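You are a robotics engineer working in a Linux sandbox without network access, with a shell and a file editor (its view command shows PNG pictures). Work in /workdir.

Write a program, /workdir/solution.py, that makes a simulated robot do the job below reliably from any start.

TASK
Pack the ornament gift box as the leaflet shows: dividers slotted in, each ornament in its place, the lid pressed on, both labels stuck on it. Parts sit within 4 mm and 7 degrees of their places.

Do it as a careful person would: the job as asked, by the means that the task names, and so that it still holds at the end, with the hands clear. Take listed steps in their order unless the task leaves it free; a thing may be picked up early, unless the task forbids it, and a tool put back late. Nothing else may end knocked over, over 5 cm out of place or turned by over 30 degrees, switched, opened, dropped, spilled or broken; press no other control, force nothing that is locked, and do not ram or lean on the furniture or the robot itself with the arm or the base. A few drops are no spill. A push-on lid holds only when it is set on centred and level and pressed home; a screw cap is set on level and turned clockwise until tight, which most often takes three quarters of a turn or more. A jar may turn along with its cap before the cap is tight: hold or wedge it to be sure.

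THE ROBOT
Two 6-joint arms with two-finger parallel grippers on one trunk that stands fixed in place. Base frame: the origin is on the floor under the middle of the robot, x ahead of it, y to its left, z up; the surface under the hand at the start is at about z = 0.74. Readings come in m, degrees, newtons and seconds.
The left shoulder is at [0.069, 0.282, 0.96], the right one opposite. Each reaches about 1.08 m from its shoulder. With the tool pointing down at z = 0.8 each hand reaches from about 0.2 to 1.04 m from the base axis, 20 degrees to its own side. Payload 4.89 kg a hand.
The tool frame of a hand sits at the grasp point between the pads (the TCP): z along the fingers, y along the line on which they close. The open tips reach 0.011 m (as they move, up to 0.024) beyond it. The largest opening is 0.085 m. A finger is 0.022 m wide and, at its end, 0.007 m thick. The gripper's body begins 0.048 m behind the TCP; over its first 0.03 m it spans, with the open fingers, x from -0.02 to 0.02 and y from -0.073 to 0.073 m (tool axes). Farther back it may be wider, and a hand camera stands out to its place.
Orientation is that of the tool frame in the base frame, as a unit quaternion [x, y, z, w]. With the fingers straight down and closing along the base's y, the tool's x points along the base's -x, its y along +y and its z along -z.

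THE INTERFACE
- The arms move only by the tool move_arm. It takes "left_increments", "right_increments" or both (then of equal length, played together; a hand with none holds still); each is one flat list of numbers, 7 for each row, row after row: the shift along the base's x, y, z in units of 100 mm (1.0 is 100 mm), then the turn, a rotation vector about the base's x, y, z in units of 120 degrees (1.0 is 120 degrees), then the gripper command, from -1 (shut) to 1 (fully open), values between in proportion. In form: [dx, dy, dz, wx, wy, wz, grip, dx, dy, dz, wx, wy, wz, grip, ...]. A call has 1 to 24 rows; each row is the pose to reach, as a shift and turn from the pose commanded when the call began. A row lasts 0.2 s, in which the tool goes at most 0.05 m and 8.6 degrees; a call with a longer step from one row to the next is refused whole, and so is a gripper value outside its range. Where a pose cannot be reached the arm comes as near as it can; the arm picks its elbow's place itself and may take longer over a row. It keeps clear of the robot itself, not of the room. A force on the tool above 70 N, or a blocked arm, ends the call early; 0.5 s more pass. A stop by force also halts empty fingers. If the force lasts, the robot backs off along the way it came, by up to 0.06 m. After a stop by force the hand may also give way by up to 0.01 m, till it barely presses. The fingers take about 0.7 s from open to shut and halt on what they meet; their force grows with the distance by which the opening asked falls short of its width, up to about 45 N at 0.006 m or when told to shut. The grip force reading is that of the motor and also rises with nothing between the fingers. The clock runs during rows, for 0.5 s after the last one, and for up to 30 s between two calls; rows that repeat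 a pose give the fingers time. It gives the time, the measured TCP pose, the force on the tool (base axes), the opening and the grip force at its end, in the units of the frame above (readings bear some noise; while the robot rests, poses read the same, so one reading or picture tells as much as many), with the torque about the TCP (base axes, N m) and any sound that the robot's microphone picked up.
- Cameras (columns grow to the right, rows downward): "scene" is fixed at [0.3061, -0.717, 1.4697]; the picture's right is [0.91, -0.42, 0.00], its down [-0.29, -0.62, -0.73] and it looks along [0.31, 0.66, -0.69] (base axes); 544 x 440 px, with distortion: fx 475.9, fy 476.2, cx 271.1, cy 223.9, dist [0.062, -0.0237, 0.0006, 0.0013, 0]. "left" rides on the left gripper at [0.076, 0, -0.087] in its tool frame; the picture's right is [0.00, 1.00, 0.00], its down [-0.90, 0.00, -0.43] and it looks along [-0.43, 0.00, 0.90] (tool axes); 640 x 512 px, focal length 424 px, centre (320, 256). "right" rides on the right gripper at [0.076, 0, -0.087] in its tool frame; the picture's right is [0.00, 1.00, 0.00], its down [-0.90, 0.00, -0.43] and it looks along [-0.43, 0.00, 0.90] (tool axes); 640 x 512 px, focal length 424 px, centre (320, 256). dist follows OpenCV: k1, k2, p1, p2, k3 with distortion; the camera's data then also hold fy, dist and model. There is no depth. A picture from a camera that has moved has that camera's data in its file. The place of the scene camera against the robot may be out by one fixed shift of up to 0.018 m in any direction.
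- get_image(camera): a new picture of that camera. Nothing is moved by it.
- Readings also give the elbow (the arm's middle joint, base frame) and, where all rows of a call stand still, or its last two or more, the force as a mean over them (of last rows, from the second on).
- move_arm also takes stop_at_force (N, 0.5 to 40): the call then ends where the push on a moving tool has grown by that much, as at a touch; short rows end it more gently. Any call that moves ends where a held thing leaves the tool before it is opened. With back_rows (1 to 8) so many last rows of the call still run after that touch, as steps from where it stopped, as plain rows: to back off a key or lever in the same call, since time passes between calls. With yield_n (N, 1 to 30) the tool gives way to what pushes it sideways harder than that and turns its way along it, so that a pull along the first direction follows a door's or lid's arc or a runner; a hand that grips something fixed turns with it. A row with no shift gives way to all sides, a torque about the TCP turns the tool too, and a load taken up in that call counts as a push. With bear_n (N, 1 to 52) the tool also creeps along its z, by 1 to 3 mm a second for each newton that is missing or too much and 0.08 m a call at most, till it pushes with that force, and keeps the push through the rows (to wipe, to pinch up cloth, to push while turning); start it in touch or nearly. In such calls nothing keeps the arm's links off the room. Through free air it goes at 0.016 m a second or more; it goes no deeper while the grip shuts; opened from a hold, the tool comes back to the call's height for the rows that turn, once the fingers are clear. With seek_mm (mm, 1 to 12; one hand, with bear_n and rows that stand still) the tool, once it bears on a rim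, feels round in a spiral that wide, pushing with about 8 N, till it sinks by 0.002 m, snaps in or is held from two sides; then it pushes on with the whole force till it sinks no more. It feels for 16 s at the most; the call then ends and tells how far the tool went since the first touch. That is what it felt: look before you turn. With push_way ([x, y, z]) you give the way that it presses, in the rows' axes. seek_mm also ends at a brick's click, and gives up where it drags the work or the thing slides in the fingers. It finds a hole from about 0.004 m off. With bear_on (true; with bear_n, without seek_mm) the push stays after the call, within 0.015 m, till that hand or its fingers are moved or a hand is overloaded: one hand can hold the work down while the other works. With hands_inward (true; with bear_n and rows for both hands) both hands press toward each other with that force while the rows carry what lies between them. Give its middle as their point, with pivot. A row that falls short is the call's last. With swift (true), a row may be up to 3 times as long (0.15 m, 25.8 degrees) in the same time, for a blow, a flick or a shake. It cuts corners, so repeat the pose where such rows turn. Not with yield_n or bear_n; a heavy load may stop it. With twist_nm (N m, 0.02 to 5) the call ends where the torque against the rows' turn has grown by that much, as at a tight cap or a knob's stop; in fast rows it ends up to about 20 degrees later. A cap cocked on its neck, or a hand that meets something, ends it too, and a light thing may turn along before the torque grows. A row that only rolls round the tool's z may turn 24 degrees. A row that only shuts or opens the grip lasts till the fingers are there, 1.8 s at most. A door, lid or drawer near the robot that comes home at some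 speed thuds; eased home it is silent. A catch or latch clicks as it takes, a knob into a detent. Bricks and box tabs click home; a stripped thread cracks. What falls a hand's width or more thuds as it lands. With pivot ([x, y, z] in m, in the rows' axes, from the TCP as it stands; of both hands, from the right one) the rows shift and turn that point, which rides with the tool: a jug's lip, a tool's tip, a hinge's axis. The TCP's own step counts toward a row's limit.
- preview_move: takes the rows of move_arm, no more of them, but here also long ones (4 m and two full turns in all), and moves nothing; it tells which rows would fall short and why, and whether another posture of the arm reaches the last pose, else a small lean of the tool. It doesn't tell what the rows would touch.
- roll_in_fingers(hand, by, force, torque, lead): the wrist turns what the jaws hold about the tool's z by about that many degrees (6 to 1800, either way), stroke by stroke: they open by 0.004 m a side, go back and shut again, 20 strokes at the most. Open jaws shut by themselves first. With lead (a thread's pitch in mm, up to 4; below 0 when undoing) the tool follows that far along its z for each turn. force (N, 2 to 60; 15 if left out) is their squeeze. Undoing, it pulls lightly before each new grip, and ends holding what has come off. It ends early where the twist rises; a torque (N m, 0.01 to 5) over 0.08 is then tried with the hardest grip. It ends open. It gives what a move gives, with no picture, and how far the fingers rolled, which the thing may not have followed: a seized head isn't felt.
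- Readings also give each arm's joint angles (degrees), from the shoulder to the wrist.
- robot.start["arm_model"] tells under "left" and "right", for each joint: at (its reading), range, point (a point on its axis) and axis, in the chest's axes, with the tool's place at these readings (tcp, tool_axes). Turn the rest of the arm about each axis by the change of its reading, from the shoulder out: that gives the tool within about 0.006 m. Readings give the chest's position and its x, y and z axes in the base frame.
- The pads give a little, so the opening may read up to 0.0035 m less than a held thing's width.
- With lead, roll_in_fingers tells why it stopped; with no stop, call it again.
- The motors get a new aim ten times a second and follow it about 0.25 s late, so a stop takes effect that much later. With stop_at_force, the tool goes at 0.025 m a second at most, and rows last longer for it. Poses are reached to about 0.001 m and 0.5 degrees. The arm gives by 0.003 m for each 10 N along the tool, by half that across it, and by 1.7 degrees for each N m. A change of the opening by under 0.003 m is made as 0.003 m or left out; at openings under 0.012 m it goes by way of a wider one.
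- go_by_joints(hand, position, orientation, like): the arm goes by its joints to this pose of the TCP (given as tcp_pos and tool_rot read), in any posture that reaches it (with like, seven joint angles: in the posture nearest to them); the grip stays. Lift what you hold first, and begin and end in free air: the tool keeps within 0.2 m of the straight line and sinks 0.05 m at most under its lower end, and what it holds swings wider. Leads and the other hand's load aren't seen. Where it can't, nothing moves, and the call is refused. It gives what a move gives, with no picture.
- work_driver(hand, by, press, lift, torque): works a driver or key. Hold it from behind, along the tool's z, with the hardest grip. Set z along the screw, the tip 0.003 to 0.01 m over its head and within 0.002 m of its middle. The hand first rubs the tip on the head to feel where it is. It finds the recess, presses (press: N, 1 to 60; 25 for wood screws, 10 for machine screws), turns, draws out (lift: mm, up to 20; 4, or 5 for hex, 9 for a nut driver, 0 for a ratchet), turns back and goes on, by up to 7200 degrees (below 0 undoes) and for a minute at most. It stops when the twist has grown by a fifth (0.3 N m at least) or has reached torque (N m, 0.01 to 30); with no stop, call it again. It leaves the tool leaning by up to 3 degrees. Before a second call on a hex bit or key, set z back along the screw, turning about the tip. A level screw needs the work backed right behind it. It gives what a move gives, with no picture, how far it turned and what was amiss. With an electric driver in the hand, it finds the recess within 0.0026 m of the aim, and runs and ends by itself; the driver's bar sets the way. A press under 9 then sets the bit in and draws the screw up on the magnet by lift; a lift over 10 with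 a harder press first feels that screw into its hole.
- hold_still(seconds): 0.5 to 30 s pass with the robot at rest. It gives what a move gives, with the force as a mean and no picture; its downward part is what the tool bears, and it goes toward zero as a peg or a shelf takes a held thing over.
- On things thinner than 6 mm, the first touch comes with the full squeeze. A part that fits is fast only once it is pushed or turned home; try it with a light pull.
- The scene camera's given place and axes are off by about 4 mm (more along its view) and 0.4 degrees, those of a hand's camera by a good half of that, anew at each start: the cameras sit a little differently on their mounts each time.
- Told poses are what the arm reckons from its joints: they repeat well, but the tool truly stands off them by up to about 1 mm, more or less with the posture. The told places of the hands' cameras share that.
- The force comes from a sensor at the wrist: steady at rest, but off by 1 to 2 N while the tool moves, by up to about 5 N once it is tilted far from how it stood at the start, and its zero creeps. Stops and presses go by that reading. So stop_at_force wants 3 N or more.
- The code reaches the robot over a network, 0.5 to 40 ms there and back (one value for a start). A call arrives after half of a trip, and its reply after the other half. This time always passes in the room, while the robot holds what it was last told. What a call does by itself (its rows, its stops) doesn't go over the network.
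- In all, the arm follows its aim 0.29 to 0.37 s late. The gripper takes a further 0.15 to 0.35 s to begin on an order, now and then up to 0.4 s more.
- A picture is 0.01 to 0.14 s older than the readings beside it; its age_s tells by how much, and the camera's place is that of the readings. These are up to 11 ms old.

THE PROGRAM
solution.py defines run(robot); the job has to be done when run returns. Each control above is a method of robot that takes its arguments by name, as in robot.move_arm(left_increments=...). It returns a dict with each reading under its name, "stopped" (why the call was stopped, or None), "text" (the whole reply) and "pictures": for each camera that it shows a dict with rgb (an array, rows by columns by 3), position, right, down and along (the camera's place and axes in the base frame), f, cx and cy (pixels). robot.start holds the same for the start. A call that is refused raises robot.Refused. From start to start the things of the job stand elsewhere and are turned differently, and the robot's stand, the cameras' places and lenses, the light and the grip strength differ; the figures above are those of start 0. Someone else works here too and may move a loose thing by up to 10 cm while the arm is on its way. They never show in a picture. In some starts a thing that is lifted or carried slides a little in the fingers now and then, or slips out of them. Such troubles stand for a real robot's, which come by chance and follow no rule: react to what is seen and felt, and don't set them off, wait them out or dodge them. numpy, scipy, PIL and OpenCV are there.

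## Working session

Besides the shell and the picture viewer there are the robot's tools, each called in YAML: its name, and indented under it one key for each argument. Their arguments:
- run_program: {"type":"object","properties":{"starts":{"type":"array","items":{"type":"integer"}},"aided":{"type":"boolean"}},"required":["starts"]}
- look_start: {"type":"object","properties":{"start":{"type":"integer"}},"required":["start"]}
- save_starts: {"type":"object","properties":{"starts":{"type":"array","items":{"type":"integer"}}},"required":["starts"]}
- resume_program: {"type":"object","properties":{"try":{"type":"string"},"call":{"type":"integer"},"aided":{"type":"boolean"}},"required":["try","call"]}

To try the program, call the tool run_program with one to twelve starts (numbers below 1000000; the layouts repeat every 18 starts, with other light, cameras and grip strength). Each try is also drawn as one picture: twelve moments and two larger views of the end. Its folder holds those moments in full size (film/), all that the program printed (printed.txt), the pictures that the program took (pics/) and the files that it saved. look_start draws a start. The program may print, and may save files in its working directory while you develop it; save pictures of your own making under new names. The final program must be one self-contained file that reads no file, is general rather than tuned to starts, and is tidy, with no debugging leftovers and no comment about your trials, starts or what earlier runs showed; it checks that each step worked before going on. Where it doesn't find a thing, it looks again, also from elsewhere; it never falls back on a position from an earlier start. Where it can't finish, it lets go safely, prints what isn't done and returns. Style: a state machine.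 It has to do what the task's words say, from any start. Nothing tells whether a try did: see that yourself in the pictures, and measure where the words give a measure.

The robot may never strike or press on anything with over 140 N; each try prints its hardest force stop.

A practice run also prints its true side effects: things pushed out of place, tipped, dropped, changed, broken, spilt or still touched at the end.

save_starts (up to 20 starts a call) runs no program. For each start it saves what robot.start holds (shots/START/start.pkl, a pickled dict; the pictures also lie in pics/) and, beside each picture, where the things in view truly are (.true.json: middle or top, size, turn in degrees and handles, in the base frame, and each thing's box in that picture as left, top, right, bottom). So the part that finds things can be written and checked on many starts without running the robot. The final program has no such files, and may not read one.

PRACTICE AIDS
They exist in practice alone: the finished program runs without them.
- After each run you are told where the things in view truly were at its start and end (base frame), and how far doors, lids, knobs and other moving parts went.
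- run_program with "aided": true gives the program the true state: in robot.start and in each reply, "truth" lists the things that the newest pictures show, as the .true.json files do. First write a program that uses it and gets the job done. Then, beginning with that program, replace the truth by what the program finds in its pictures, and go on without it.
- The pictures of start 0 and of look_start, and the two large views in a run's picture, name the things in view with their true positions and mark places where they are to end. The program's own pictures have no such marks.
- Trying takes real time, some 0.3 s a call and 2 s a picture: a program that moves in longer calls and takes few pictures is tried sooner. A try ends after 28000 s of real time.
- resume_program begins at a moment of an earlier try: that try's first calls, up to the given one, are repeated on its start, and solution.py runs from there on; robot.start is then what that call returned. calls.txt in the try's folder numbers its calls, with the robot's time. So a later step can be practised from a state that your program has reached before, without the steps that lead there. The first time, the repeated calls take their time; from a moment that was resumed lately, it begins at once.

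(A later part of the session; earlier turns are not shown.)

run_program:
  starts: [234,235,236,237,238,239,240,241,242,243,244,245]

```text
start 234: the program ran to its end; ended at 1329 s after 663 calls; force stops 0; side effects: none; picture: runs/124_start234/film.png
truly, at the start (base frame, m): large kraft tray middle [0.674, -0.017, 0.762], turned -93.0 degrees; long divider middle [0.795, -0.017, 0.764], turned -89.0 degrees; short divider middle [0.829, -0.016, 0.764], turned -89.0 degrees; short divider middle [0.863, -0.015, 0.764], turned -89.0 degrees; red bauble middle [0.613, 0.172, 0.764], turned 70.0 degrees; red bauble middle [0.479, 0.311, 0.76], turned 46.0 degrees; gold bauble middle [0.717, 0.26, 0.764], turned -2.0 degrees; gold bauble middle [0.827, 0.187, 0.764], turned -169.0 degrees; red yarn ball middle [0.83, 0.093, 0.756], turned 101.0 degrees; red yarn ball middle [0.407, 0.286, 0.756], turned -175.0 degrees; gilded pine cone middle [0.731, 0.325, 0.759], turned -180.0 degrees; gilded pine cone middle [0.732, 0.205, 0.759], turned 0.0 degrees; berry sprig middle [0.717, 0.413, 0.757], turned 57.0 degrees; cinnamon bundle middle [0.845, 0.329, 0.756], turned -90.0 degrees; berry sprig middle [0.509, 0.053, 0.754], turned 179.0 degrees; cinnamon bundle middle [1.006, 0.342, 0.752], turned -86.0 degrees
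truly, at the end (base frame, m): large kraft tray middle [0.676, -0.022, 0.762], turned -93.0 degrees; long divider middle [0.676, -0.022, 0.762], turned -93.0 degrees; short divider middle [0.678, 0.035, 0.762], turned 177.0 degrees; short divider middle [0.673, -0.079, 0.762], turned 178.0 degrees; red bauble middle [0.619, 0.066, 0.763], turned -15.0 degrees; red bauble middle [0.732, -0.11, 0.763], turned 159.0 degrees; gold bauble middle [0.612, -0.105, 0.763], turned 143.0 degrees; gold bauble middle [0.739, 0.062, 0.763], turned -175.0 degrees; red yarn ball middle [0.704, 0.06, 0.76], turned 39.0 degrees; red yarn ball middle [0.646, -0.105, 0.761], turned 71.0 degrees; gilded pine cone middle [0.696, -0.105, 0.76], turned -4.0 degrees; gilded pine cone middle [0.654, 0.064, 0.76], turned 179.0 degrees; berry sprig middle [0.697, -0.023, 0.758], turned -3.0 degrees; cinnamon bundle middle [0.613, -0.019, 0.756], turned -93.0 degrees; berry sprig middle [0.653, -0.02, 0.758], turned 177.0 degrees; cinnamon bundle middle [0.736, -0.025, 0.756], turned -92.0 degrees
the long divider: the tray was not where it had been
the second yarn ball: it has slipped out of the fingers
The box is packed.

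start 235: the program ran to its end; ended at 1244 s after 589 calls; force stops 0; side effects: none; picture: runs/124_start235/film.png
truly, at the start (base frame, m): large kraft tray middle [0.718, -0.04, 0.762], turned -91.0 degrees; long divider middle [0.84, -0.054, 0.764], turned -100.0 degrees; short divider middle [0.874, -0.06, 0.764], turned -100.0 degrees; short divider middle [0.907, -0.066, 0.764], turned -100.0 degrees; red bauble middle [0.585, 0.425, 0.76], turned -40.0 degrees; red bauble middle [0.57, 0.105, 0.76], turned -2.0 degrees; gold bauble middle [0.462, 0.294, 0.76], turned -93.0 degrees; gold bauble middle [0.675, 0.185, 0.764], turned -102.0 degrees; red yarn ball middle [0.593, -0.073, 0.756], turned -86.0 degrees; red yarn ball middle [0.571, 0.207, 0.756], turned 78.0 degrees; gilded pine cone middle [0.773, 0.32, 0.759], turned 180.0 degrees; gilded pine cone middle [0.773, 0.2, 0.759], turned 0.0 degrees; berry sprig middle [0.856, 0.285, 0.758], turned 148.0 degrees; cinnamon bundle middle [0.903, 0.152, 0.756], turned -95.0 degrees; berry sprig middle [1.008, 0.29, 0.754], turned 35.0 degrees; cinnamon bundle middle [0.813, 0.462, 0.752], turned 32.0 degrees
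truly, at the end (base frame, m): large kraft tray middle [0.72, -0.038, 0.762], turned -90.0 degrees; long divider middle [0.719, -0.038, 0.762], turned -90.0 degrees; short divider middle [0.72, 0.019, 0.762], turned 179.0 degrees; short divider middle [0.719, -0.095, 0.762], turned 180.0 degrees; red bauble middle [0.778, -0.124, 0.763], turned 173.0 degrees; red bauble middle [0.66, 0.049, 0.763], turned 8.0 degrees; gold bauble middle [0.657, -0.124, 0.763], turned 7.0 degrees; gold bauble middle [0.781, 0.05, 0.763], turned 172.0 degrees; red yarn ball middle [0.745, 0.045, 0.76], turned -143.0 degrees; red yarn ball middle [0.694, -0.121, 0.76], turned 0.0 degrees; gilded pine cone middle [0.744, -0.122, 0.76], turned -2.0 degrees; gilded pine cone middle [0.695, 0.047, 0.76], turned -179.0 degrees; berry sprig middle [0.698, -0.039, 0.758], turned 180.0 degrees; cinnamon bundle middle [0.659, -0.038, 0.756], turned -91.0 degrees; berry sprig middle [0.743, -0.038, 0.758], turned 0.0 degrees; cinnamon bundle middle [0.781, -0.038, 0.756], turned 90.0 degrees
The box is packed.

start 236: the program ran to its end; ended at 1148 s after 577 calls; force stops 0; side effects: none; picture: runs/124_start236/film.png
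truly, at the start (base frame, m): large kraft tray middle [0.46, 0.019, 0.762], turned 175.0 degrees; long divider middle [0.673, -0.016, 0.764], turned -73.0 degrees; short divider middle [0.705, -0.006, 0.764], turned -73.0 degrees; short divider middle [0.738, 0.003, 0.764], turned -73.0 degrees; red bauble middle [0.395, 0.298, 0.76], turned -24.0 degrees; red bauble middle [0.645, 0.492, 0.756], turned 125.0 degrees; gold bauble middle [0.338, 0.161, 0.76], turned -31.0 degrees; gold bauble middle [0.508, 0.212, 0.764], turned 23.0 degrees; red yarn ball middle [0.727, 0.388, 0.76], turned 85.0 degrees; red yarn ball middle [0.717, 0.463, 0.756], turned 27.0 degrees; gilded pine cone middle [0.623, 0.37, 0.759], turned 180.0 degrees; gilded pine cone middle [0.623, 0.25, 0.759], turned 0.0 degrees; berry sprig middle [0.812, 0.305, 0.754], turned -7.0 degrees; cinnamon bundle middle [0.437, 0.448, 0.752], turned -158.0 degrees; berry sprig middle [0.678, 0.248, 0.758], turned 0.0 degrees; cinnamon bundle middle [0.741, 0.188, 0.756], turned 81.0 degrees
truly, at the end (base frame, m): large kraft tray middle [0.458, 0.02, 0.762], turned 175.0 degrees; long divider middle [0.458, 0.02, 0.762], turned 175.0 degrees; short divider middle [0.401, 0.025, 0.762], turned -95.0 degrees; short divider middle [0.515, 0.015, 0.762], turned -95.0 degrees; red bauble middle [0.369, -0.032, 0.763], turned -21.0 degrees; red bauble middle [0.55, 0.073, 0.763], turned -129.0 degrees; gold bauble middle [0.539, -0.047, 0.763], turned 91.0 degrees; red yarn ball middle [0.539, -0.012, 0.76], turned 24.0 degrees; gilded pine cone middle [0.544, 0.038, 0.76], turned 84.0 degrees; gilded pine cone middle [0.372, 0.002, 0.76], turned -94.0 degrees; berry sprig middle [0.461, 0.043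, 0.758], turned 85.0 degrees; cinnamon bundle middle [0.462, 0.081, 0.756], turned 175.0 degrees; berry sprig middle [0.456, -0.002, 0.758], turned -95.0 degrees; cinnamon bundle middle [0.453, -0.041, 0.756], turned 175.0 degrees; striped price label middle [0.532, 0.067, 0.786], turned 175.0 degrees; clear rosette lid middle [0.458, 0.02, 0.781], turned -5.0 degrees
The box is packed.

start 237: the program ran to its end; ended at 1190 s after 563 calls; force stops 0; side effects: none; picture: runs/124_start237/film.png
truly, at the start (base frame, m): large kraft tray middle [0.437, -0.062, 0.762], turned 95.0 degrees; long divider middle [0.659, -0.07, 0.764], turned -90.0 degrees; short divider middle [0.693, -0.07, 0.764], turned -90.0 degrees; short divider middle [0.727, -0.07, 0.764], turned -90.0 degrees; red bauble middle [0.377, 0.151, 0.76], turned 170.0 degrees; red bauble middle [0.598, 0.032, 0.76], turned -106.0 degrees; gold bauble middle [0.73, 0.046, 0.76], turned -179.0 degrees; gold bauble middle [0.74, 0.16, 0.764], turned 3.0 degrees; red yarn ball middle [0.427, 0.336, 0.756], turned -38.0 degrees; red yarn ball middle [0.718, 0.253, 0.76], turned -147.0 degrees; gilded pine cone middle [0.623, 0.32, 0.759], turned 180.0 degrees; gilded pine cone middle [0.623, 0.2, 0.759], turned 0.0 degrees; berry sprig middle [0.654, 0.407, 0.757], turned -150.0 degrees; cinnamon bundle middle [0.79, 0.402, 0.754], turned 58.0 degrees; berry sprig middle [0.524, 0.389, 0.758], turned -22.0 degrees; cinnamon bundle middle [0.876, 0.25, 0.752], turned -34.0 degrees
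truly, at the end (base frame, m): large kraft tray middle [0.439, -0.066, 0.762], turned 95.0 degrees; long divider middle [0.439, -0.065, 0.762], turned -85.0 degrees; short divider middle [0.434, -0.008, 0.762], turned -176.0 degrees; short divider middle [0.443, -0.122, 0.762], turned -175.0 degrees; red bauble middle [0.506, -0.146, 0.763], turned 59.0 degrees; red bauble middle [0.371, 0.014, 0.763], turned -176.0 degrees; gold bauble middle [0.493, 0.024, 0.763], turned -175.0 degrees; gold bauble middle [0.386, -0.157, 0.763], turned -174.0 degrees; red yarn ball middle [0.421, -0.151, 0.76], turned -109.0 degrees; red yarn ball middle [0.458, 0.02, 0.76], turned 142.0 degrees; gilded pine cone middle [0.47, -0.146, 0.76], turned 4.0 degrees; gilded pine cone middle [0.407, 0.015, 0.76], turned -174.0 degrees; berry sprig middle [0.461, -0.062, 0.758], turned 5.0 degrees; cinnamon bundle middle [0.5, -0.059, 0.756], turned -85.0 degrees; berry sprig middle [0.417, -0.067, 0.758], turned -175.0 degrees; cinnamon bundle middle [0.378, -0.071, 0.756], turned -86.0 degrees
The box is packed.

start 238: the program ran to its end; ended at 1235 s after 579 calls; force stops 0; side effects: none; picture: runs/124_start238/film.png
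truly, at the start (base frame, m): large kraft tray middle [0.58, -0.016, 0.762], turned -130.0 degrees; long divider middle [0.894, -0.064, 0.764], turned -90.0 degrees; short divider middle [0.928, -0.064, 0.764], turned -90.0 degrees; short divider middle [0.962, -0.064, 0.764], turned -90.0 degrees; red bauble middle [0.552, 0.286, 0.76], turned 63.0 degrees; red bauble middle [0.726, 0.196, 0.764], turned 8.0 degrees; gold bauble middle [0.784, 0.003, 0.76], turned 159.0 degrees; gold bauble middle [0.81, 0.098, 0.76], turned -7.0 degrees; red yarn ball middle [0.557, 0.189, 0.756], turned -68.0 degrees; red yarn ball middle [0.729, 0.39, 0.76], turned 122.0 degrees; gilded pine cone middle [0.815, 0.37, 0.759], turned 178.0 degrees; gilded pine cone middle [0.811, 0.25, 0.759], turned -2.0 degrees; berry sprig middle [0.638, 0.401, 0.757], turned 46.0 degrees; cinnamon bundle middle [1.117, 0.328, 0.752], turned -97.0 degrees; berry sprig middle [1.03, 0.25, 0.754], turned 27.0 degrees; cinnamon bundle middle [0.913, 0.184, 0.756], turned -153.0 degrees
truly, at the end (base frame, m): large kraft tray middle [0.581, -0.012, 0.762], turned -130.0 degrees; long divider middle [0.582, -0.011, 0.762], turned -130.0 degrees; short divider middle [0.618, 0.033, 0.762], turned 140.0 degrees; short divider middle [0.545, -0.055, 0.762], turned 141.0 degrees; red bauble middle [0.573, -0.118, 0.763], turned 133.0 degrees; red bauble middle [0.59, 0.093, 0.763], turned -163.0 degrees; gold bauble middle [0.683, 0.016, 0.763], turned 146.0 degrees; gold bauble middle [0.481, -0.04, 0.763], turned 145.0 degrees; red yarn ball middle [0.511, -0.059, 0.76], turned -160.0 degrees; red yarn ball middle [0.654, 0.037, 0.76], turned 175.0 degrees; gilded pine cone middle [0.547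, -0.092, 0.76], turned -41.0 degrees; gilded pine cone middle [0.616, 0.069, 0.76], turned 139.0 degrees; berry sprig middle [0.565, 0.002, 0.758], turned 140.0 degrees; cinnamon bundle middle [0.629, -0.05, 0.756], turned -130.0 degrees; berry sprig middle [0.598, -0.026, 0.758], turned -40.0 degrees; cinnamon bundle middle [0.534, 0.026, 0.756], turned -130.0 degrees
The box is packed.

start 239: the program ran to its end; ended at 1286 s after 615 calls; force stops 0; side effects: none; picture: runs/124_start239/film.png
truly, at the start (base frame, m): large kraft tray middle [0.637, -0.036, 0.762], turned 127.0 degrees; long divider middle [0.893, -0.009, 0.764], turned -87.0 degrees; short divider middle [0.927, -0.008, 0.764], turned -87.0 degrees; short divider middle [0.961, -0.006, 0.764], turned -87.0 degrees; red bauble middle [0.562, 0.324, 0.76], turned 161.0 degrees; red bauble middle [0.641, 0.254, 0.76], turned -29.0 degrees; gold bauble middle [0.687, 0.143, 0.764], turned 26.0 degrees; gold bauble middle [0.807, 0.116, 0.76], turned 96.0 degrees; red yarn ball middle [0.701, 0.41, 0.756], turned -96.0 degrees; red yarn ball middle [0.803, 0.25, 0.76], turned -25.0 degrees; gilded pine cone middle [0.824, 0.315, 0.759], turned 179.0 degrees; gilded pine cone middle [0.822, 0.195, 0.759], turned -1.0 degrees; berry sprig middle [1.027, 0.331, 0.754], turned -158.0 degrees; cinnamon bundle middle [0.794, 0.458, 0.752], turned -140.0 degrees; berry sprig middle [0.823, -0.094, 0.754], turned 157.0 degrees; cinnamon bundle middle [0.919, 0.284, 0.756], turned -152.0 degrees
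truly, at the end (base frame, m): large kraft tray middle [0.638, -0.032, 0.762], turned 127.0 degrees; long divider middle [0.638, -0.032, 0.762], turned 127.0 degrees; short divider middle [0.603, 0.014, 0.762], turned 37.0 degrees; short divider middle [0.672, -0.078, 0.762], turned 37.0 degrees; red bauble middle [0.738, -0.065, 0.763], turned -62.0 degrees; red bauble middle [0.539, 0.001, 0.763], turned -74.0 degrees; gold bauble middle [0.635, 0.073, 0.763], turned -35.0 degrees; gold bauble middle [0.641, -0.137, 0.763], turned 61.0 degrees; red yarn ball middle [0.669, -0.114, 0.76], turned -149.0 degrees; red yarn ball middle [0.607, 0.051, 0.76], turned -66.0 degrees; gilded pine cone middle [0.707, -0.084, 0.76], turned 36.0 degrees; gilded pine cone middle [0.568, 0.021, 0.76], turned -142.0 degrees; berry sprig middle [0.655, -0.02, 0.758], turned 36.0 degrees; cinnamon bundle middle [0.687, 0.004, 0.756], turned -53.0 degrees; berry sprig middle [0.619, -0.045, 0.758], turned -144.0 degrees; cinnamon bundle middle [0.588, -0.068, 0.756], turned 126.0 degrees
the first berry sprig: the fingers met something beside it
The box is packed.

start 240: the program ran to its end; ended at 1181 s after 584 calls; force stops 0; side effects: none; picture: runs/124_start240/film.png
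truly, at the start (base frame, m): large kraft tray middle [0.63, -0.041, 0.762], turned -10.0 degrees; long divider middle [0.838, -0.015, 0.764], turned -90.0 degrees; short divider middle [0.872, -0.015, 0.764], turned -90.0 degrees; short divider middle [0.906, -0.015, 0.764], turned -90.0 degrees; red bauble middle [0.571, 0.378, 0.76], turned 68.0 degrees; red bauble middle [0.657, 0.098, 0.76], turned 83.0 degrees; gold bauble middle [0.706, 0.23, 0.764], turned -105.0 degrees; gold bauble middle [0.502, 0.184, 0.76], turned -94.0 degrees; red yarn ball middle [0.761, 0.09, 0.756], turned -51.0 degrees; red yarn ball middle [0.559, 0.272, 0.756], turned -1.0 degrees; gilded pine cone middle [0.773, 0.32, 0.759], turned 180.0 degrees; gilded pine cone middle [0.773, 0.2, 0.759], turned 0.0 degrees; berry sprig middle [0.858, 0.456, 0.754], turned -62.0 degrees; cinnamon bundle middle [0.842, 0.33, 0.756], turned -92.0 degrees; berry sprig middle [0.828, 0.198, 0.758], turned 0.0 degrees; cinnamon bundle middle [0.993, 0.296, 0.752], turned 132.0 degrees
truly, at the end (base frame, m): large kraft tray middle [0.63, -0.036, 0.762], turned -10.0 degrees; long divider middle [0.629, -0.036, 0.762], turned 170.0 degrees; short divider middle [0.573, -0.026, 0.762], turned -100.0 degrees; short divider middle [0.686, -0.046, 0.762], turned -100.0 degrees; red bauble middle [0.724, 0.008, 0.763], turned 65.0 degrees; red bauble middle [0.534, -0.08, 0.763], turned 66.0 degrees; gold bauble middle [0.705, -0.111, 0.763], turned 100.0 degrees; gold bauble middle [0.555, 0.038, 0.763], turned -83.0 degrees; red yarn ball middle [0.549, 0.003, 0.76], turned -36.0 degrees; red yarn ball middle [0.706, -0.075, 0.76], turned 7.0 degrees; gilded pine cone middle [0.716, -0.027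, 0.76], turned 79.0 degrees; gilded pine cone middle [0.543, -0.046, 0.76], turned -99.0 degrees; berry sprig middle [0.636, -0.014, 0.758], turned 80.0 degrees; cinnamon bundle middle [0.62, -0.096, 0.756], turned -10.0 degrees; berry sprig middle [0.626, -0.058, 0.758], turned -100.0 degrees; cinnamon bundle middle [0.639, 0.024, 0.756], turned 170.0 degrees
The box is packed.

start 241: the program ran to its end; ended at 1141 s after 563 calls; force stops 0; side effects: none; picture: runs/124_start241/film.png
truly, at the start (base frame, m): large kraft tray middle [0.67, 0.025, 0.762], turned -90.0 degrees; long divider middle [0.794, 0.014, 0.764], turned -95.0 degrees; short divider middle [0.828, 0.011, 0.764], turned -95.0 degrees; short divider middle [0.862, 0.009, 0.764], turned -95.0 degrees; red bauble middle [0.493, 0.402, 0.76], turned -143.0 degrees; red bauble middle [0.663, 0.25, 0.766], turned -90.0 degrees; gold bauble middle [0.409, 0.154, 0.76], turned -32.0 degrees; gold bauble middle [0.643, 0.189, 0.764], turned -60.0 degrees; red yarn ball middle [0.824, 0.358, 0.76], turned 122.0 degrees; red yarn ball middle [0.831, 0.427, 0.76], turned 52.0 degrees; gilded pine cone middle [0.723, 0.37, 0.759], turned 180.0 degrees; gilded pine cone middle [0.723, 0.25, 0.759], turned 0.0 degrees; berry sprig middle [0.527, 0.071, 0.754], turned 9.0 degrees; cinnamon bundle middle [0.737, 0.506, 0.752], turned 39.0 degrees; berry sprig middle [0.817, 0.24, 0.758], turned 97.0 degrees; cinnamon bundle middle [0.994, 0.297, 0.752], turned 141.0 degrees
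truly, at the end (base frame, m): large kraft tray middle [0.669, 0.026, 0.762], turned -90.0 degrees; long divider middle [0.67, 0.026, 0.762], turned -90.0 degrees; short divider middle [0.67, 0.083, 0.762], turned 179.0 degrees; short divider middle [0.669, -0.032, 0.762], turned 180.0 degrees; red bauble middle [0.729, -0.06, 0.763], turned -40.0 degrees; red bauble middle [0.609, 0.11, 0.763], turned -171.0 degrees; gold bauble middle [0.608, -0.06, 0.763], turned 110.0 degrees; gold bauble middle [0.73, 0.11, 0.763], turned 158.0 degrees; red yarn ball middle [0.694, 0.11, 0.76], turned 28.0 degrees; red yarn ball middle [0.643, -0.059, 0.76], turned -39.0 degrees; gilded pine cone middle [0.693, -0.058, 0.76], turned -2.0 degrees; gilded pine cone middle [0.645, 0.109, 0.76], turned -179.0 degrees; berry sprig middle [0.647, 0.026, 0.758], turned 179.0 degrees; cinnamon bundle middle [0.73, 0.026, 0.756], turned -90.0 degrees; berry sprig middle [0.692, 0.025, 0.758], turned 0.0 degrees; cinnamon bundle middle [0.608, 0.026, 0.756], turned 89.0 degrees
The box is packed.

start 242: the program ran to its end; ended at 1156 s after 575 calls; force stops 0; side effects: none; picture: runs/124_start242/film.png
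truly, at the start (base frame, m): large kraft tray middle [0.662, -0.011, 0.762], turned 5.0 degrees; long divider middle [0.829, -0.058, 0.764], turned -79.0 degrees; short divider middle [0.862, -0.052, 0.764], turned -79.0 degrees; short divider middle [0.896, -0.045, 0.764], turned -79.0 degrees; red bauble middle [0.995, 0.304, 0.76], turned -84.0 degrees; red bauble middle [0.746, 0.421, 0.76], turned -143.0 degrees; gold bauble middle [0.46, 0.214, 0.76], turned 66.0 degrees; gold bauble middle [0.592, 0.231, 0.76], turned 51.0 degrees; red yarn ball middle [0.892, 0.118, 0.756], turned -155.0 degrees; red yarn ball middle [0.488, 0.34, 0.756], turned -113.0 degrees; gilded pine cone middle [0.773, 0.32, 0.759], turned 180.0 degrees; gilded pine cone middle [0.773, 0.2, 0.759], turned 0.0 degrees; berry sprig middle [0.828, 0.324, 0.758], turned 0.0 degrees; cinnamon bundle middle [1.004, 0.39, 0.752], turned 144.0 degrees; berry sprig middle [0.573, 0.432, 0.754], turned -12.0 degrees; cinnamon bundle middle [0.917, 0.214, 0.756], turned 178.0 degrees
truly, at the end (base frame, m): large kraft tray middle [0.665, -0.01, 0.762], turned 4.0 degrees; long divider middle [0.666, -0.01, 0.762], turned -176.0 degrees; short divider middle [0.723, -0.005, 0.762], turned -86.0 degrees; short divider middle [0.609, -0.014, 0.762], turned -86.0 degrees; red bauble middle [0.584, -0.077, 0.763], turned 65.0 degrees; red bauble middle [0.746, 0.056, 0.763], turned 89.0 degrees; gold bauble middle [0.573, 0.044, 0.763], turned 98.0 degrees; gold bauble middle [0.756, -0.064, 0.763], turned -102.0 degrees; red yarn ball middle [0.75, -0.029, 0.76], turned -138.0 degrees; red yarn ball middle [0.578, 0.009, 0.76], turned -88.0 degrees; gilded pine cone middle [0.584, -0.041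, 0.76], turned -85.0 degrees; gilded pine cone middle [0.745, 0.02, 0.76], turned 93.0 degrees; berry sprig middle [0.665, 0.012, 0.758], turned 94.0 degrees; cinnamon bundle middle [0.669, -0.071, 0.756], turned -176.0 degrees; berry sprig middle [0.667, -0.032, 0.758], turned -86.0 degrees; cinnamon bundle middle [0.66, 0.05, 0.756], turned -176.0 degrees
The box is packed.

start 243: the program ran to its end; ended at 1139 s after 564 calls; force stops 0; side effects: none; picture: runs/124_start243/film.png
truly, at the start (base frame, m): large kraft tray middle [0.579, -0.052, 0.762], turned 3.0 degrees; long divider middle [0.774, -0.123, 0.764], turned -108.0 degrees; short divider middle [0.806, -0.133, 0.764], turned -108.0 degrees; short divider middle [0.839, -0.143, 0.764], turned -108.0 degrees; red bauble middle [0.586, 0.366, 0.764], turned -52.0 degrees; red bauble middle [0.85, 0.432, 0.76], turned -161.0 degrees; gold bauble middle [0.624, 0.152, 0.76], turned 83.0 degrees; gold bauble middle [0.496, 0.169, 0.76], turned -129.0 degrees; red yarn ball middle [0.748, 0.091, 0.756], turned -80.0 degrees; red yarn ball middle [0.589, 0.167, 0.76], turned -90.0 degrees; gilded pine cone middle [0.723, 0.32, 0.759], turned 180.0 degrees; gilded pine cone middle [0.723, 0.2, 0.759], turned 0.0 degrees; berry sprig middle [0.914, 0.316, 0.754], turned -24.0 degrees; cinnamon bundle middle [0.787, 0.323, 0.756], turned -74.0 degrees; berry sprig middle [0.778, 0.198, 0.758], turned 0.0 degrees; cinnamon bundle middle [0.837, 0.197, 0.756], turned -90.0 degrees
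truly, at the end (base frame, m): large kraft tray middle [0.583, -0.055, 0.762], turned 2.0 degrees; long divider middle [0.584, -0.055, 0.762], turned -178.0 degrees; short divider middle [0.641, -0.053, 0.762], turned -87.0 degrees; short divider middle [0.527, -0.058, 0.762], turned -88.0 degrees; red bauble middle [0.666, 0.008, 0.763], turned -73.0 degrees; red bauble middle [0.499, -0.119, 0.763], turned -85.0 degrees; gold bauble middle [0.493, 0.002, 0.763], turned 104.0 degrees; gold bauble middle [0.671, -0.112, 0.763], turned 87.0 degrees; red yarn ball middle [0.669, -0.076, 0.76], turned -52.0 degrees; red yarn ball middle [0.499, -0.035, 0.76], turned -59.0 degrees; gilded pine cone middle [0.5, -0.084, 0.76], turned -86.0 degrees; gilded pine cone middle [0.666, -0.027, 0.76], turned 91.0 degrees; berry sprig middle [0.583, -0.077, 0.758], turned -88.0 degrees; cinnamon bundle middle [0.585, -0.116, 0.756], turned 2.0 degrees; berry sprig middle [0.582, -0.033, 0.758], turned 92.0 degrees; cinnamon bundle middle [0.579, 0.006, 0.756], turned 3.0 degrees
The box is packed.

start 244: the program ran to its end; ended at 1254 s after 596 calls; force stops 0; side effects: none; picture: runs/124_start244/film.png
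truly, at the start (base frame, m): large kraft tray middle [0.525, -0.004, 0.762], turned 124.0 degrees; long divider middle [0.814, 0.046, 0.764], turned -111.0 degrees; short divider middle [0.846, 0.034, 0.764], turned -111.0 degrees; short divider middle [0.878, 0.022, 0.764], turned -111.0 degrees; red bauble middle [0.514, 0.184, 0.76], turned -7.0 degrees; red bauble middle [0.738, -0.014, 0.76], turned 80.0 degrees; gold bauble middle [0.907, 0.21, 0.764], turned -176.0 degrees; gold bauble middle [0.729, 0.133, 0.76], turned 116.0 degrees; red yarn ball middle [0.849, 0.233, 0.76], turned 60.0 degrees; red yarn ball middle [1.006, 0.402, 0.756], turned 176.0 degrees; gilded pine cone middle [0.773, 0.37, 0.759], turned 180.0 degrees; gilded pine cone middle [0.773, 0.25, 0.759], turned 0.0 degrees; berry sprig middle [0.775, 0.462, 0.757], turned -170.0 degrees; cinnamon bundle middle [0.624, 0.433, 0.756], turned -2.0 degrees; berry sprig middle [1.003, 0.325, 0.754], turned -111.0 degrees; cinnamon bundle middle [0.926, 0.47, 0.752], turned -163.0 degrees
truly, at the end (base frame, m): large kraft tray middle [0.473, 0.009, 0.762], turned 125.0 degrees; long divider middle [0.474, 0.009, 0.762], turned -55.0 degrees; short divider middle [0.441, 0.056, 0.762], turned -146.0 degrees; short divider middle [0.506, -0.038, 0.762], turned -145.0 degrees; red bauble middle [0.375, 0.045, 0.763], turned -21.0 degrees; red bauble middle [0.572, -0.026, 0.763], turned -49.0 degrees; gold bauble middle [0.473, -0.097, 0.763], turned 149.0 degrees; red yarn ball middle [0.445, 0.092, 0.76], turned 16.0 degrees; red yarn ball middle [0.501, -0.074, 0.76], turned -15.0 degrees; gilded pine cone middle [0.542, -0.045, 0.76], turned 33.0 degrees; gilded pine cone middle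 [0.405, 0.064, 0.76], turned -144.0 degrees; berry sprig middle [0.455, -0.004, 0.758], turned -145.0 degrees; cinnamon bundle middle [0.423, -0.026, 0.756], turned -56.0 degrees; berry sprig middle [0.491, 0.021, 0.758], turned 35.0 degrees; cinnamon bundle middle [0.523, 0.043, 0.756], turned 125.0 degrees; striped price label middle [0.555, -0.018, 0.786], turned 125.0 degrees
The box is packed.

start 245: the program ran to its end; ended at 1114 s after 550 calls; force stops 0; side effects: none; picture: runs/124_start245/film.png
truly, at the start (base frame, m): large kraft tray middle [0.426, -0.063, 0.762], turned 175.0 degrees; long divider middle [0.667, -0.069, 0.764], turned -70.0 degrees; short divider middle [0.699, -0.058, 0.764], turned -70.0 degrees; short divider middle [0.731, -0.046, 0.764], turned -70.0 degrees; red bauble middle [0.413, 0.112, 0.76], turned -166.0 degrees; red bauble middle [0.532, 0.163, 0.764], turned -172.0 degrees; gold bauble middle [0.514, 0.446, 0.76], turned -75.0 degrees; gold bauble middle [0.353, 0.32, 0.76], turned 82.0 degrees; red yarn ball middle [0.532, 0.071, 0.756], turned 90.0 degrees; red yarn ball middle [0.354, 0.173, 0.756], turned -77.0 degrees; gilded pine cone middle [0.623, 0.32, 0.759], turned 180.0 degrees; gilded pine cone middle [0.623, 0.2, 0.759], turned 0.0 degrees; berry sprig middle [0.678, 0.324, 0.758], turned 0.0 degrees; cinnamon bundle middle [0.764, 0.305, 0.756], turned -137.0 degrees; berry sprig middle [0.622, 0.07, 0.754], turned -92.0 degrees; cinnamon bundle middle [0.742, 0.162, 0.756], turned 122.0 degrees
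truly, at the end (base frame, m): large kraft tray middle [0.427, -0.064, 0.762], turned 175.0 degrees; long divider middle [0.428, -0.064, 0.762], turned 175.0 degrees; short divider middle [0.371, -0.059, 0.762], turned -95.0 degrees; short divider middle [0.485, -0.068, 0.762], turned -94.0 degrees; red bauble middle [0.337, -0.117, 0.763], turned -129.0 degrees; red bauble middle [0.518, -0.011, 0.763], turned 45.0 degrees; gold bauble middle [0.508, -0.131, 0.763], turned 105.0 degrees; gold bauble middle [0.347, 0.004, 0.763], turned 89.0 degrees; red yarn ball middle [0.345, -0.032, 0.76], turned 108.0 degrees; red yarn ball middle [0.509, -0.095, 0.76], turned -35.0 degrees; gilded pine cone middle [0.514, -0.047, 0.76], turned 84.0 degrees; gilded pine cone middle [0.342, -0.082, 0.76], turned -94.0 degrees; berry sprig middle [0.43, -0.041, 0.758], turned 85.0 degrees; cinnamon bundle middle [0.432, -0.002, 0.756], turned 176.0 degrees; berry sprig middle [0.426, -0.085, 0.758], turned -95.0 degrees; cinnamon bundle middle [0.422, -0.124, 0.756], turned 174.0 degrees
The box is packed.
```

```bash
cd /workdir && cat > end124.txt <<'EOF'
234 T676,-22,-93 L676,-22,-93 D678,35,177 D673,-79,178 R619,66 R732,-110 G612,-105 G739,62 Y704,60 Y646,-105 C696,-105,-4 C654,64,179 S697,-23,-3 N613,-19,-93 S653,-20,177 N736,-25,-92
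235 T720,-38,-90 L719,-38,-90 D720,19,179 D719,-95,180 R778,-124 R660,49 G657,-124 G781,50 Y745,45 Y694,-121 C744,-122,-2 C695,47,-179 S698,-39,180 N659,-38,-91 S743,-38,0 N781,-38,90
236 T458,20,175 L458,20,175 D401,25,-95 D515,15,-95 R369,-32 R550,73 G539,-47 Y539,-12 C544,38,84 C372,2,-94 S461,43,85 N462,81,175 S456,-2,-95 N453,-41,175 P532,67,175 K458,20,-5
237 T439,-66,95 L439,-65,-85 D434,-8,-176 D443,-122,-175 R506,-146 R371,14 G493,24 G386,-157 Y421,-151 Y458,20 C470,-146,4 C407,15,-174 S461,-62,5 N500,-59,-85 S417,-67,-175 N378,-71,-86
238 T581,-12,-130 L582,-11,-130 D618,33,140 D545,-55,141 R573,-118 R590,93 G683,16 G481,-40 Y511,-59 Y654,37 C547,-92,-41 C616,69,139 S565,2,140 N629,-50,-130 S598,-26,-40 N534,26,-130
239 T638,-32,127 L638,-32,127 D603,14,37 D672,-78,37 R738,-65 R539,1 G635,73 G641,-137 Y669,-114 Y607,51 C707,-84,36 C568,21,-142 S655,-20,36 N687,4,-53 S619,-45,-144 N588,-68,126
240 T630,-36,-10 L629,-36,170 D573,-26,-100 D686,-46,-100 R724,8 R534,-80 G705,-111 G555,38 Y549,3 Y706,-75 C716,-27,79 C543,-46,-99 S636,-14,80 N620,-96,-10 S626,-58,-100 N639,24,170
241 T669,26,-90 L670,26,-90 D670,83,179 D669,-32,180 R729,-60 R609,110 G608,-60 G730,110 Y694,110 Y643,-59 C693,-58,-2 C645,109,-179 S647,26,179 N730,26,-90 S692,25,0 N608,26,89
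242 T665,-10,4 L666,-10,-176 D723,-5,-86 D609,-14,-86 R584,-77 R746,56 G573,44 G756,-64 Y750,-29 Y578,9 C584,-41,-85 C745,20,93 S665,12,94 N669,-71,-176 S667,-32,-86 N660,50,-176
243 T583,-55,2 L584,-55,-178 D641,-53,-87 D527,-58,-88 R666,8 R499,-119 G493,2 G671,-112 Y669,-76 Y499,-35 C500,-84,-86 C666,-27,91 S583,-77,-88 N585,-116,2 S582,-33,92 N579,6,3
244 T473,9,125 L474,9,-55 D441,56,-146 D506,-38,-145 R375,45 R572,-26 G473,-97 Y445,92 Y501,-74 C542,-45,33 C405,64,-144 S455,-4,-145 N423,-26,-56 S491,21,35 N523,43,125 P555,-18,125
245 T427,-64,175 L428,-64,175 D371,-59,-95 D485,-68,-94 R337,-117 R518,-11 G508,-131 G347,4 Y345,-32 Y509,-95 C514,-47,84 C342,-82,-94 S430,-41,85 N432,-2,176 S426,-85,-95 N422,-124,174
EOF
python3 endcheck.py end124.txt; python3 labcheck.py 124 end124.txt; cmp core.py solution.py && echo same; wc solution.py; cat endcheck.py
```

```text
234 16 worst mm G3.1 N2.7 C2.0 worst deg 2.0
235 16 worst mm R3.3 G2.1 R1.7 worst deg 2.0
236 16 worst mm R2.5 S1.8 P1.7 worst deg 1.0
237 16 worst mm S2.1 N1.9 Y1.6 worst deg 1.0
238 16 worst mm Y3.3 G2.7 N1.9 worst deg 1.0
239 16 worst mm R2.1 N1.8 S1.7 worst deg 1.0
240 16 worst mm Y2.6 Y2.4 S2.3 worst deg 1.0
241 16 worst mm R2.3 G1.9 Y1.6 worst deg 2.0
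242 16 worst mm G2.3 C1.9 S1.6 worst deg 1.0
243 16 worst mm G2.4 Y2.0 N2.0 worst deg 2.0
244 16 worst mm R1.7 G1.1 P1.0 worst deg 2.0
245 16 worst mm S1.8 N1.8 G1.7 worst deg 1.0
234 share 0.81  1.7 mm 0.0 deg | share 0.57  1.2 mm 0.0 deg
235 share 0.78  0.8 mm -0.5 deg | share 0.84  1.7 mm 0.0 deg
236 share 0.83  2.4 mm 0.0 deg | share 0.83  2.6 mm 0.0 deg
237 share 0.84  0.8 mm 0.0 deg | share 0.83  0.2 mm 0.0 deg
238 share 0.69  1.7 mm 0.0 deg | share 0.70  2.4 mm 0.0 deg
239 share 0.72  2.3 mm -1.2 deg | share 0.79  1.2 mm 0.0 deg
240 share 0.84  3.0 mm 0.0 deg | share 0.83  2.5 mm 0.0 deg
241 share 0.82  1.2 mm -1.2 deg | share 0.83  1.9 mm 0.0 deg
242 share 0.84  0.8 mm -1.2 deg | share 0.69  0.2 mm 0.0 deg
243 share 0.85  1.7 mm 0.0 deg | share 0.70  0.8 mm 0.0 deg
244 share 0.85  1.9 mm 0.0 deg | share 0.83  3.4 mm 0.0 deg
245 share 0.85  1.7 mm 0.0 deg | share 0.83  1.9 mm 0.0 deg
same
  3078  17751 156040 solution.py
import sys, numpy as np
G={'R':(85.9,61.3),'G':(85.9,-61.3),'Y':(84,-24.8),'C':(83.7,24.8),'N':(0,60.4),'S':(0,21.7),'L':(0,0),'D':(57.3,0),'P':(68.3,52.2),'W':(68,-52.3),'K':(0,0)}
wrap=lambda a,p=360:(a+p/2)%p-p/2
for line in open(sys.argv[1]):
    if not line.strip(): continue
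    name,*items=line.split(); items=[(i[0],*map(float,i[1:].split(','))) for i in items]
    _,tx,ty,ta=items[0]; c,s=np.cos(np.radians(ta)),np.sin(np.radians(ta)); worst=[]; wa=0
    for k,x,y,*a in items[1:]:
        p=np.array([c*(x-tx)+s*(y-ty),-s*(x-tx)+c*(y-ty)]); g=np.array(G[k],float); sg=1 if p@g>=0 else -1
        e=np.linalg.norm(sg*p-g); an=0
        if k in 'CS': an=wrap(a[0]-90-ta-(0 if sg>0 else 180))
        elif k in 'NLPWK': an=wrap(a[0]-ta,180)
        elif k=='D': an=wrap(a[0]-90-ta,180)
        worst.append((round(e,1),k)); wa=max(wa,abs(an))
    print(name,len(items),'worst mm',*['%s%.1f'%(k,e) for e,k in sorted(worst)[::-1][:3]],'worst deg',wa)
```

View /workdir/tmp/a.png

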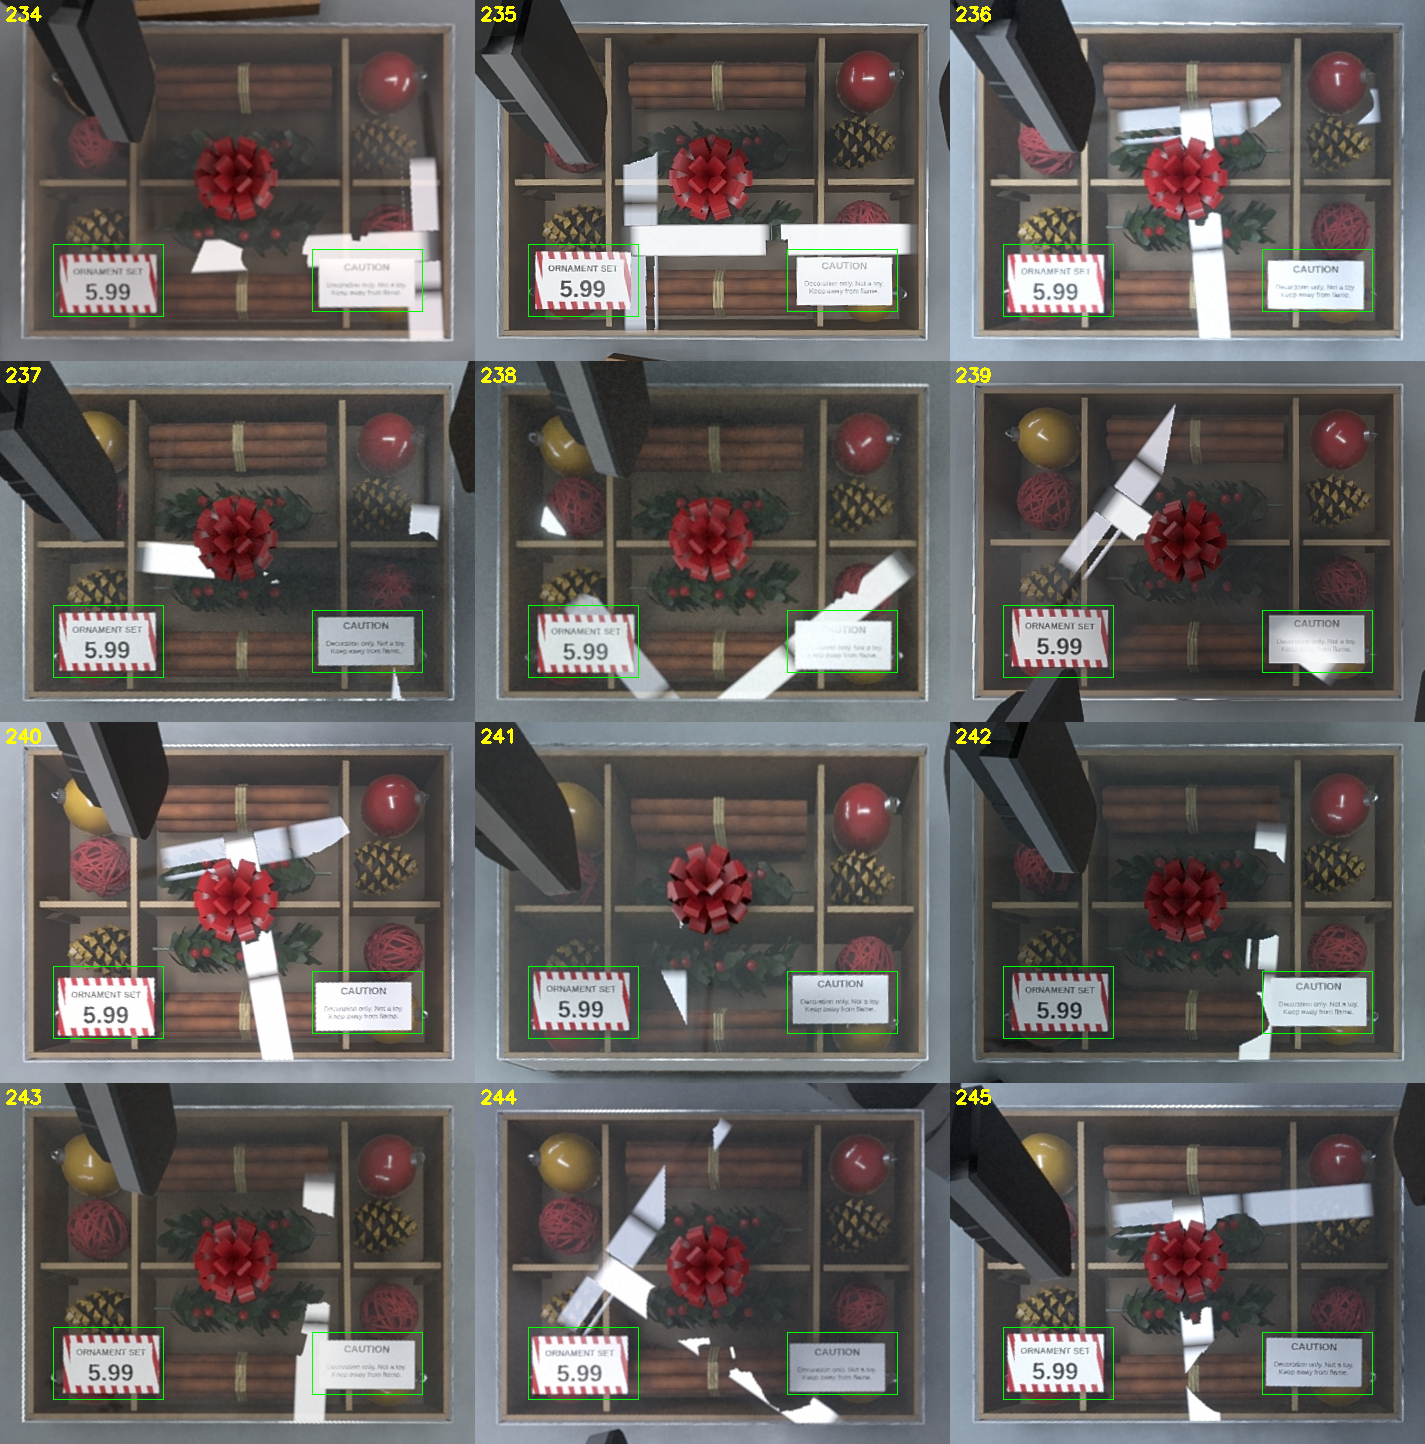

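```bash
cd /workdir && ls; ls runs 2>/dev/null | tail -5; cat labcheck.py; cat t_p.py
```

```text
__pycache__
base_lib.py
build.sh
core.py
dd.py
dev.py
dr.py
drift.py
ds.py
e1.py
ed.py
end102.txt
end106.txt
end120.txt
end124.txt
endcheck.py
geo.py
harness.py
judge.py
labcheck.py
layouts.txt
lg.py
mkstate.py
mont.py
mounts.pkl
mv.py
off.py
pics
runs
seq.sh
shots
sm.py
sol.sh
solution.py
src
start0
t_119.py
t_215.py
t_218.py
t_218b.py
t_229.py
t_b.py
t_bd.py
t_berry.py
t_bh.py
t_bow.py
t_bp.py
t_c.py
t_cal.py
t_cal2.py
t_cal3.py
t_cap.py
t_cap2.py
t_cap3.py
t_cap4.py
t_cap5.py
t_col.py
t_crop.py
t_crop2.py
t_disp.py
t_disp2.py
t_disp3.py
t_disp4.py
t_fall.py
t_fall2.py
t_fall3.py
t_fall4.py
t_fall5.py
t_fall6.py
t_fall7.py
t_far.py
t_fc.py
t_film.py
t_film2.py
t_film3.py
t_film4.py
t_film5.py
t_film6.py
t_fit.py
t_fix.py
t_hand.py
t_ho.py
t_hold.py
t_ih.py
t_ih2.py
t_ih3.py
t_inhand.py
t_inhand2.py
t_lab.py
t_lay.py
t_lid.py
t_lid2.py
t_lid3.py
t_lid4.py
t_lid5.py
t_lid6.py
t_lm.py
t_m1.py
t_mr.py
t_near.py
t_on.py
t_orn.py
t_p.py
t_p1.py
t_p10.py
t_p2.py
t_p3.py
t_p4.py
t_p5.py
t_p6.py
t_p7.py
t_p8.py
t_p9.py
t_roll.py
t_roll2.py
t_roll3.py
t_s.py
t_s2.py
t_sp.py
t_sp2.py
t_sp3.py
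t_sp4.py
t_spot.py
t_st.py
t_stub.py
t_stub2.py
t_surv.py
t_tr.py
t_tray.py
t_v.py
t_x.py
t_x2.py
t_x3.py
t_x4.py
tmp
tools_m.py
tr.py
un.py
viz.py
vr.py
vw.py
vz.py
124_start241
124_start242
124_start243
124_start244
124_start245
# labcheck.py RUN endfile : labels in the last pictures against the TRUE end pose of the tray
from un import *
from multiprocessing import Pool
def one(line):
    name,T=line.split()[:2]; x,y,a=map(float,T[1:].split(','))
    d=f'{sys.argv[1]}_start{name}'
    R0=Run.__new__(Run); R0.d=glob.glob('/workdir/runs/'+d)[0]+'/pics/'; R0.files={int(f.split('/')[-1].split('_')[0]):f for f in sorted(glob.glob(R0.d+'*.png')) if '/000_' not in f}
    R0.ns=sorted(R0.files); R0.mount={'left':np.zeros(6),'right':np.zeros(6)}; R0.grey={'left':None,'right':None}
    for h in R0.mount: R0.grey[h]=table_grey([R0.view(n) for n in R0.ns[:6] if R0.hand(n)==h])
    t=find_tray([R0.view(n) for n in R0.ns[:6]])[1]
    R=Run(d,(t.pos[0]*1000,t.pos[1]*1000,t.yaw)); v=R.view(R.ns[-1]); best=None
    R.tray=Frame(np.array([x*MM,y*MM,RIM]),a); R.track(v); (x,y),a=R.tray.pos[:2]*1000,R.tray.yaw
    for turned in(0,180):
        lid=Frame(np.array([x*MM,y*MM,LID_ON]),a+turned); res=[]
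        for i in(0,1):
            L=Label(None,'',i); g=Frame(lid.place((*L.PLACES[i],0)),lid.yaw); s,f=home_in([v],L.outline,g,.015,12.)
            res.append((s,length(f.pos-g.pos)*1000,wrap(f.yaw-g.yaw)))
        if best is None or sum(r[0] for r in res)>sum(r[0] for r in best[0]): best=(res,lid)
    res,lid=best; k=1.9
    G=np.dstack([*np.meshgrid(np.arange(-125,125,1/k),np.arange(95,-95,-1/k)),np.zeros((len(np.arange(95,-95,-1/k)),len(np.arange(-125,125,1/k))))])*MM
    im=np.clip(gam(v.sample(v.rgb,v.project(lid.place(G)))[...,::-1],.8),0,255).astype(np.uint8).copy()
    for i in(0,1):
        cx,cy=np.array(Label.PLACES[i])*1000; hx,hy=25+4,LABEL_WIDTHS[i]*500+4
        cv2.rectangle(im,(round((cx-hx+125)*k),round((95-cy-hy)*k)),(round((cx+hx+125)*k),round((95-cy+hy)*k)),(0,255,0),1)
    cv2.putText(im,name,(5,20),0,.6,(0,255,255),2)
    return name,res,im
if __name__=='__main__':
    out=Pool(4).map(one,[l for l in open(sys.argv[2]) if l.strip()])
    for n,res,_ in out: print(n,' | '.join('share %.2f  %.1f mm %.1f deg'%r for r in res))
    sheet([o[2] for o in out],3)
from viz import *
import sys
ims=[]
run=sys.argv[1]
for n in sys.argv[2].split(','):
    f=glob.glob(f'runs/{run}/pics/{int(n):03d}_*.png')[0]
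    im=np.clip(cv2.resize(gam(cv2.imread(f).astype(np.float32),.7),None,fx=.6,fy=.6,interpolation=cv2.INTER_AREA),0,255).astype(np.uint8); cv2.putText(im,f.split('/')[-1][:-4],(5,20),0,.6,(0,255,255),2); ims.append(im)
sheet(ims,4)
```

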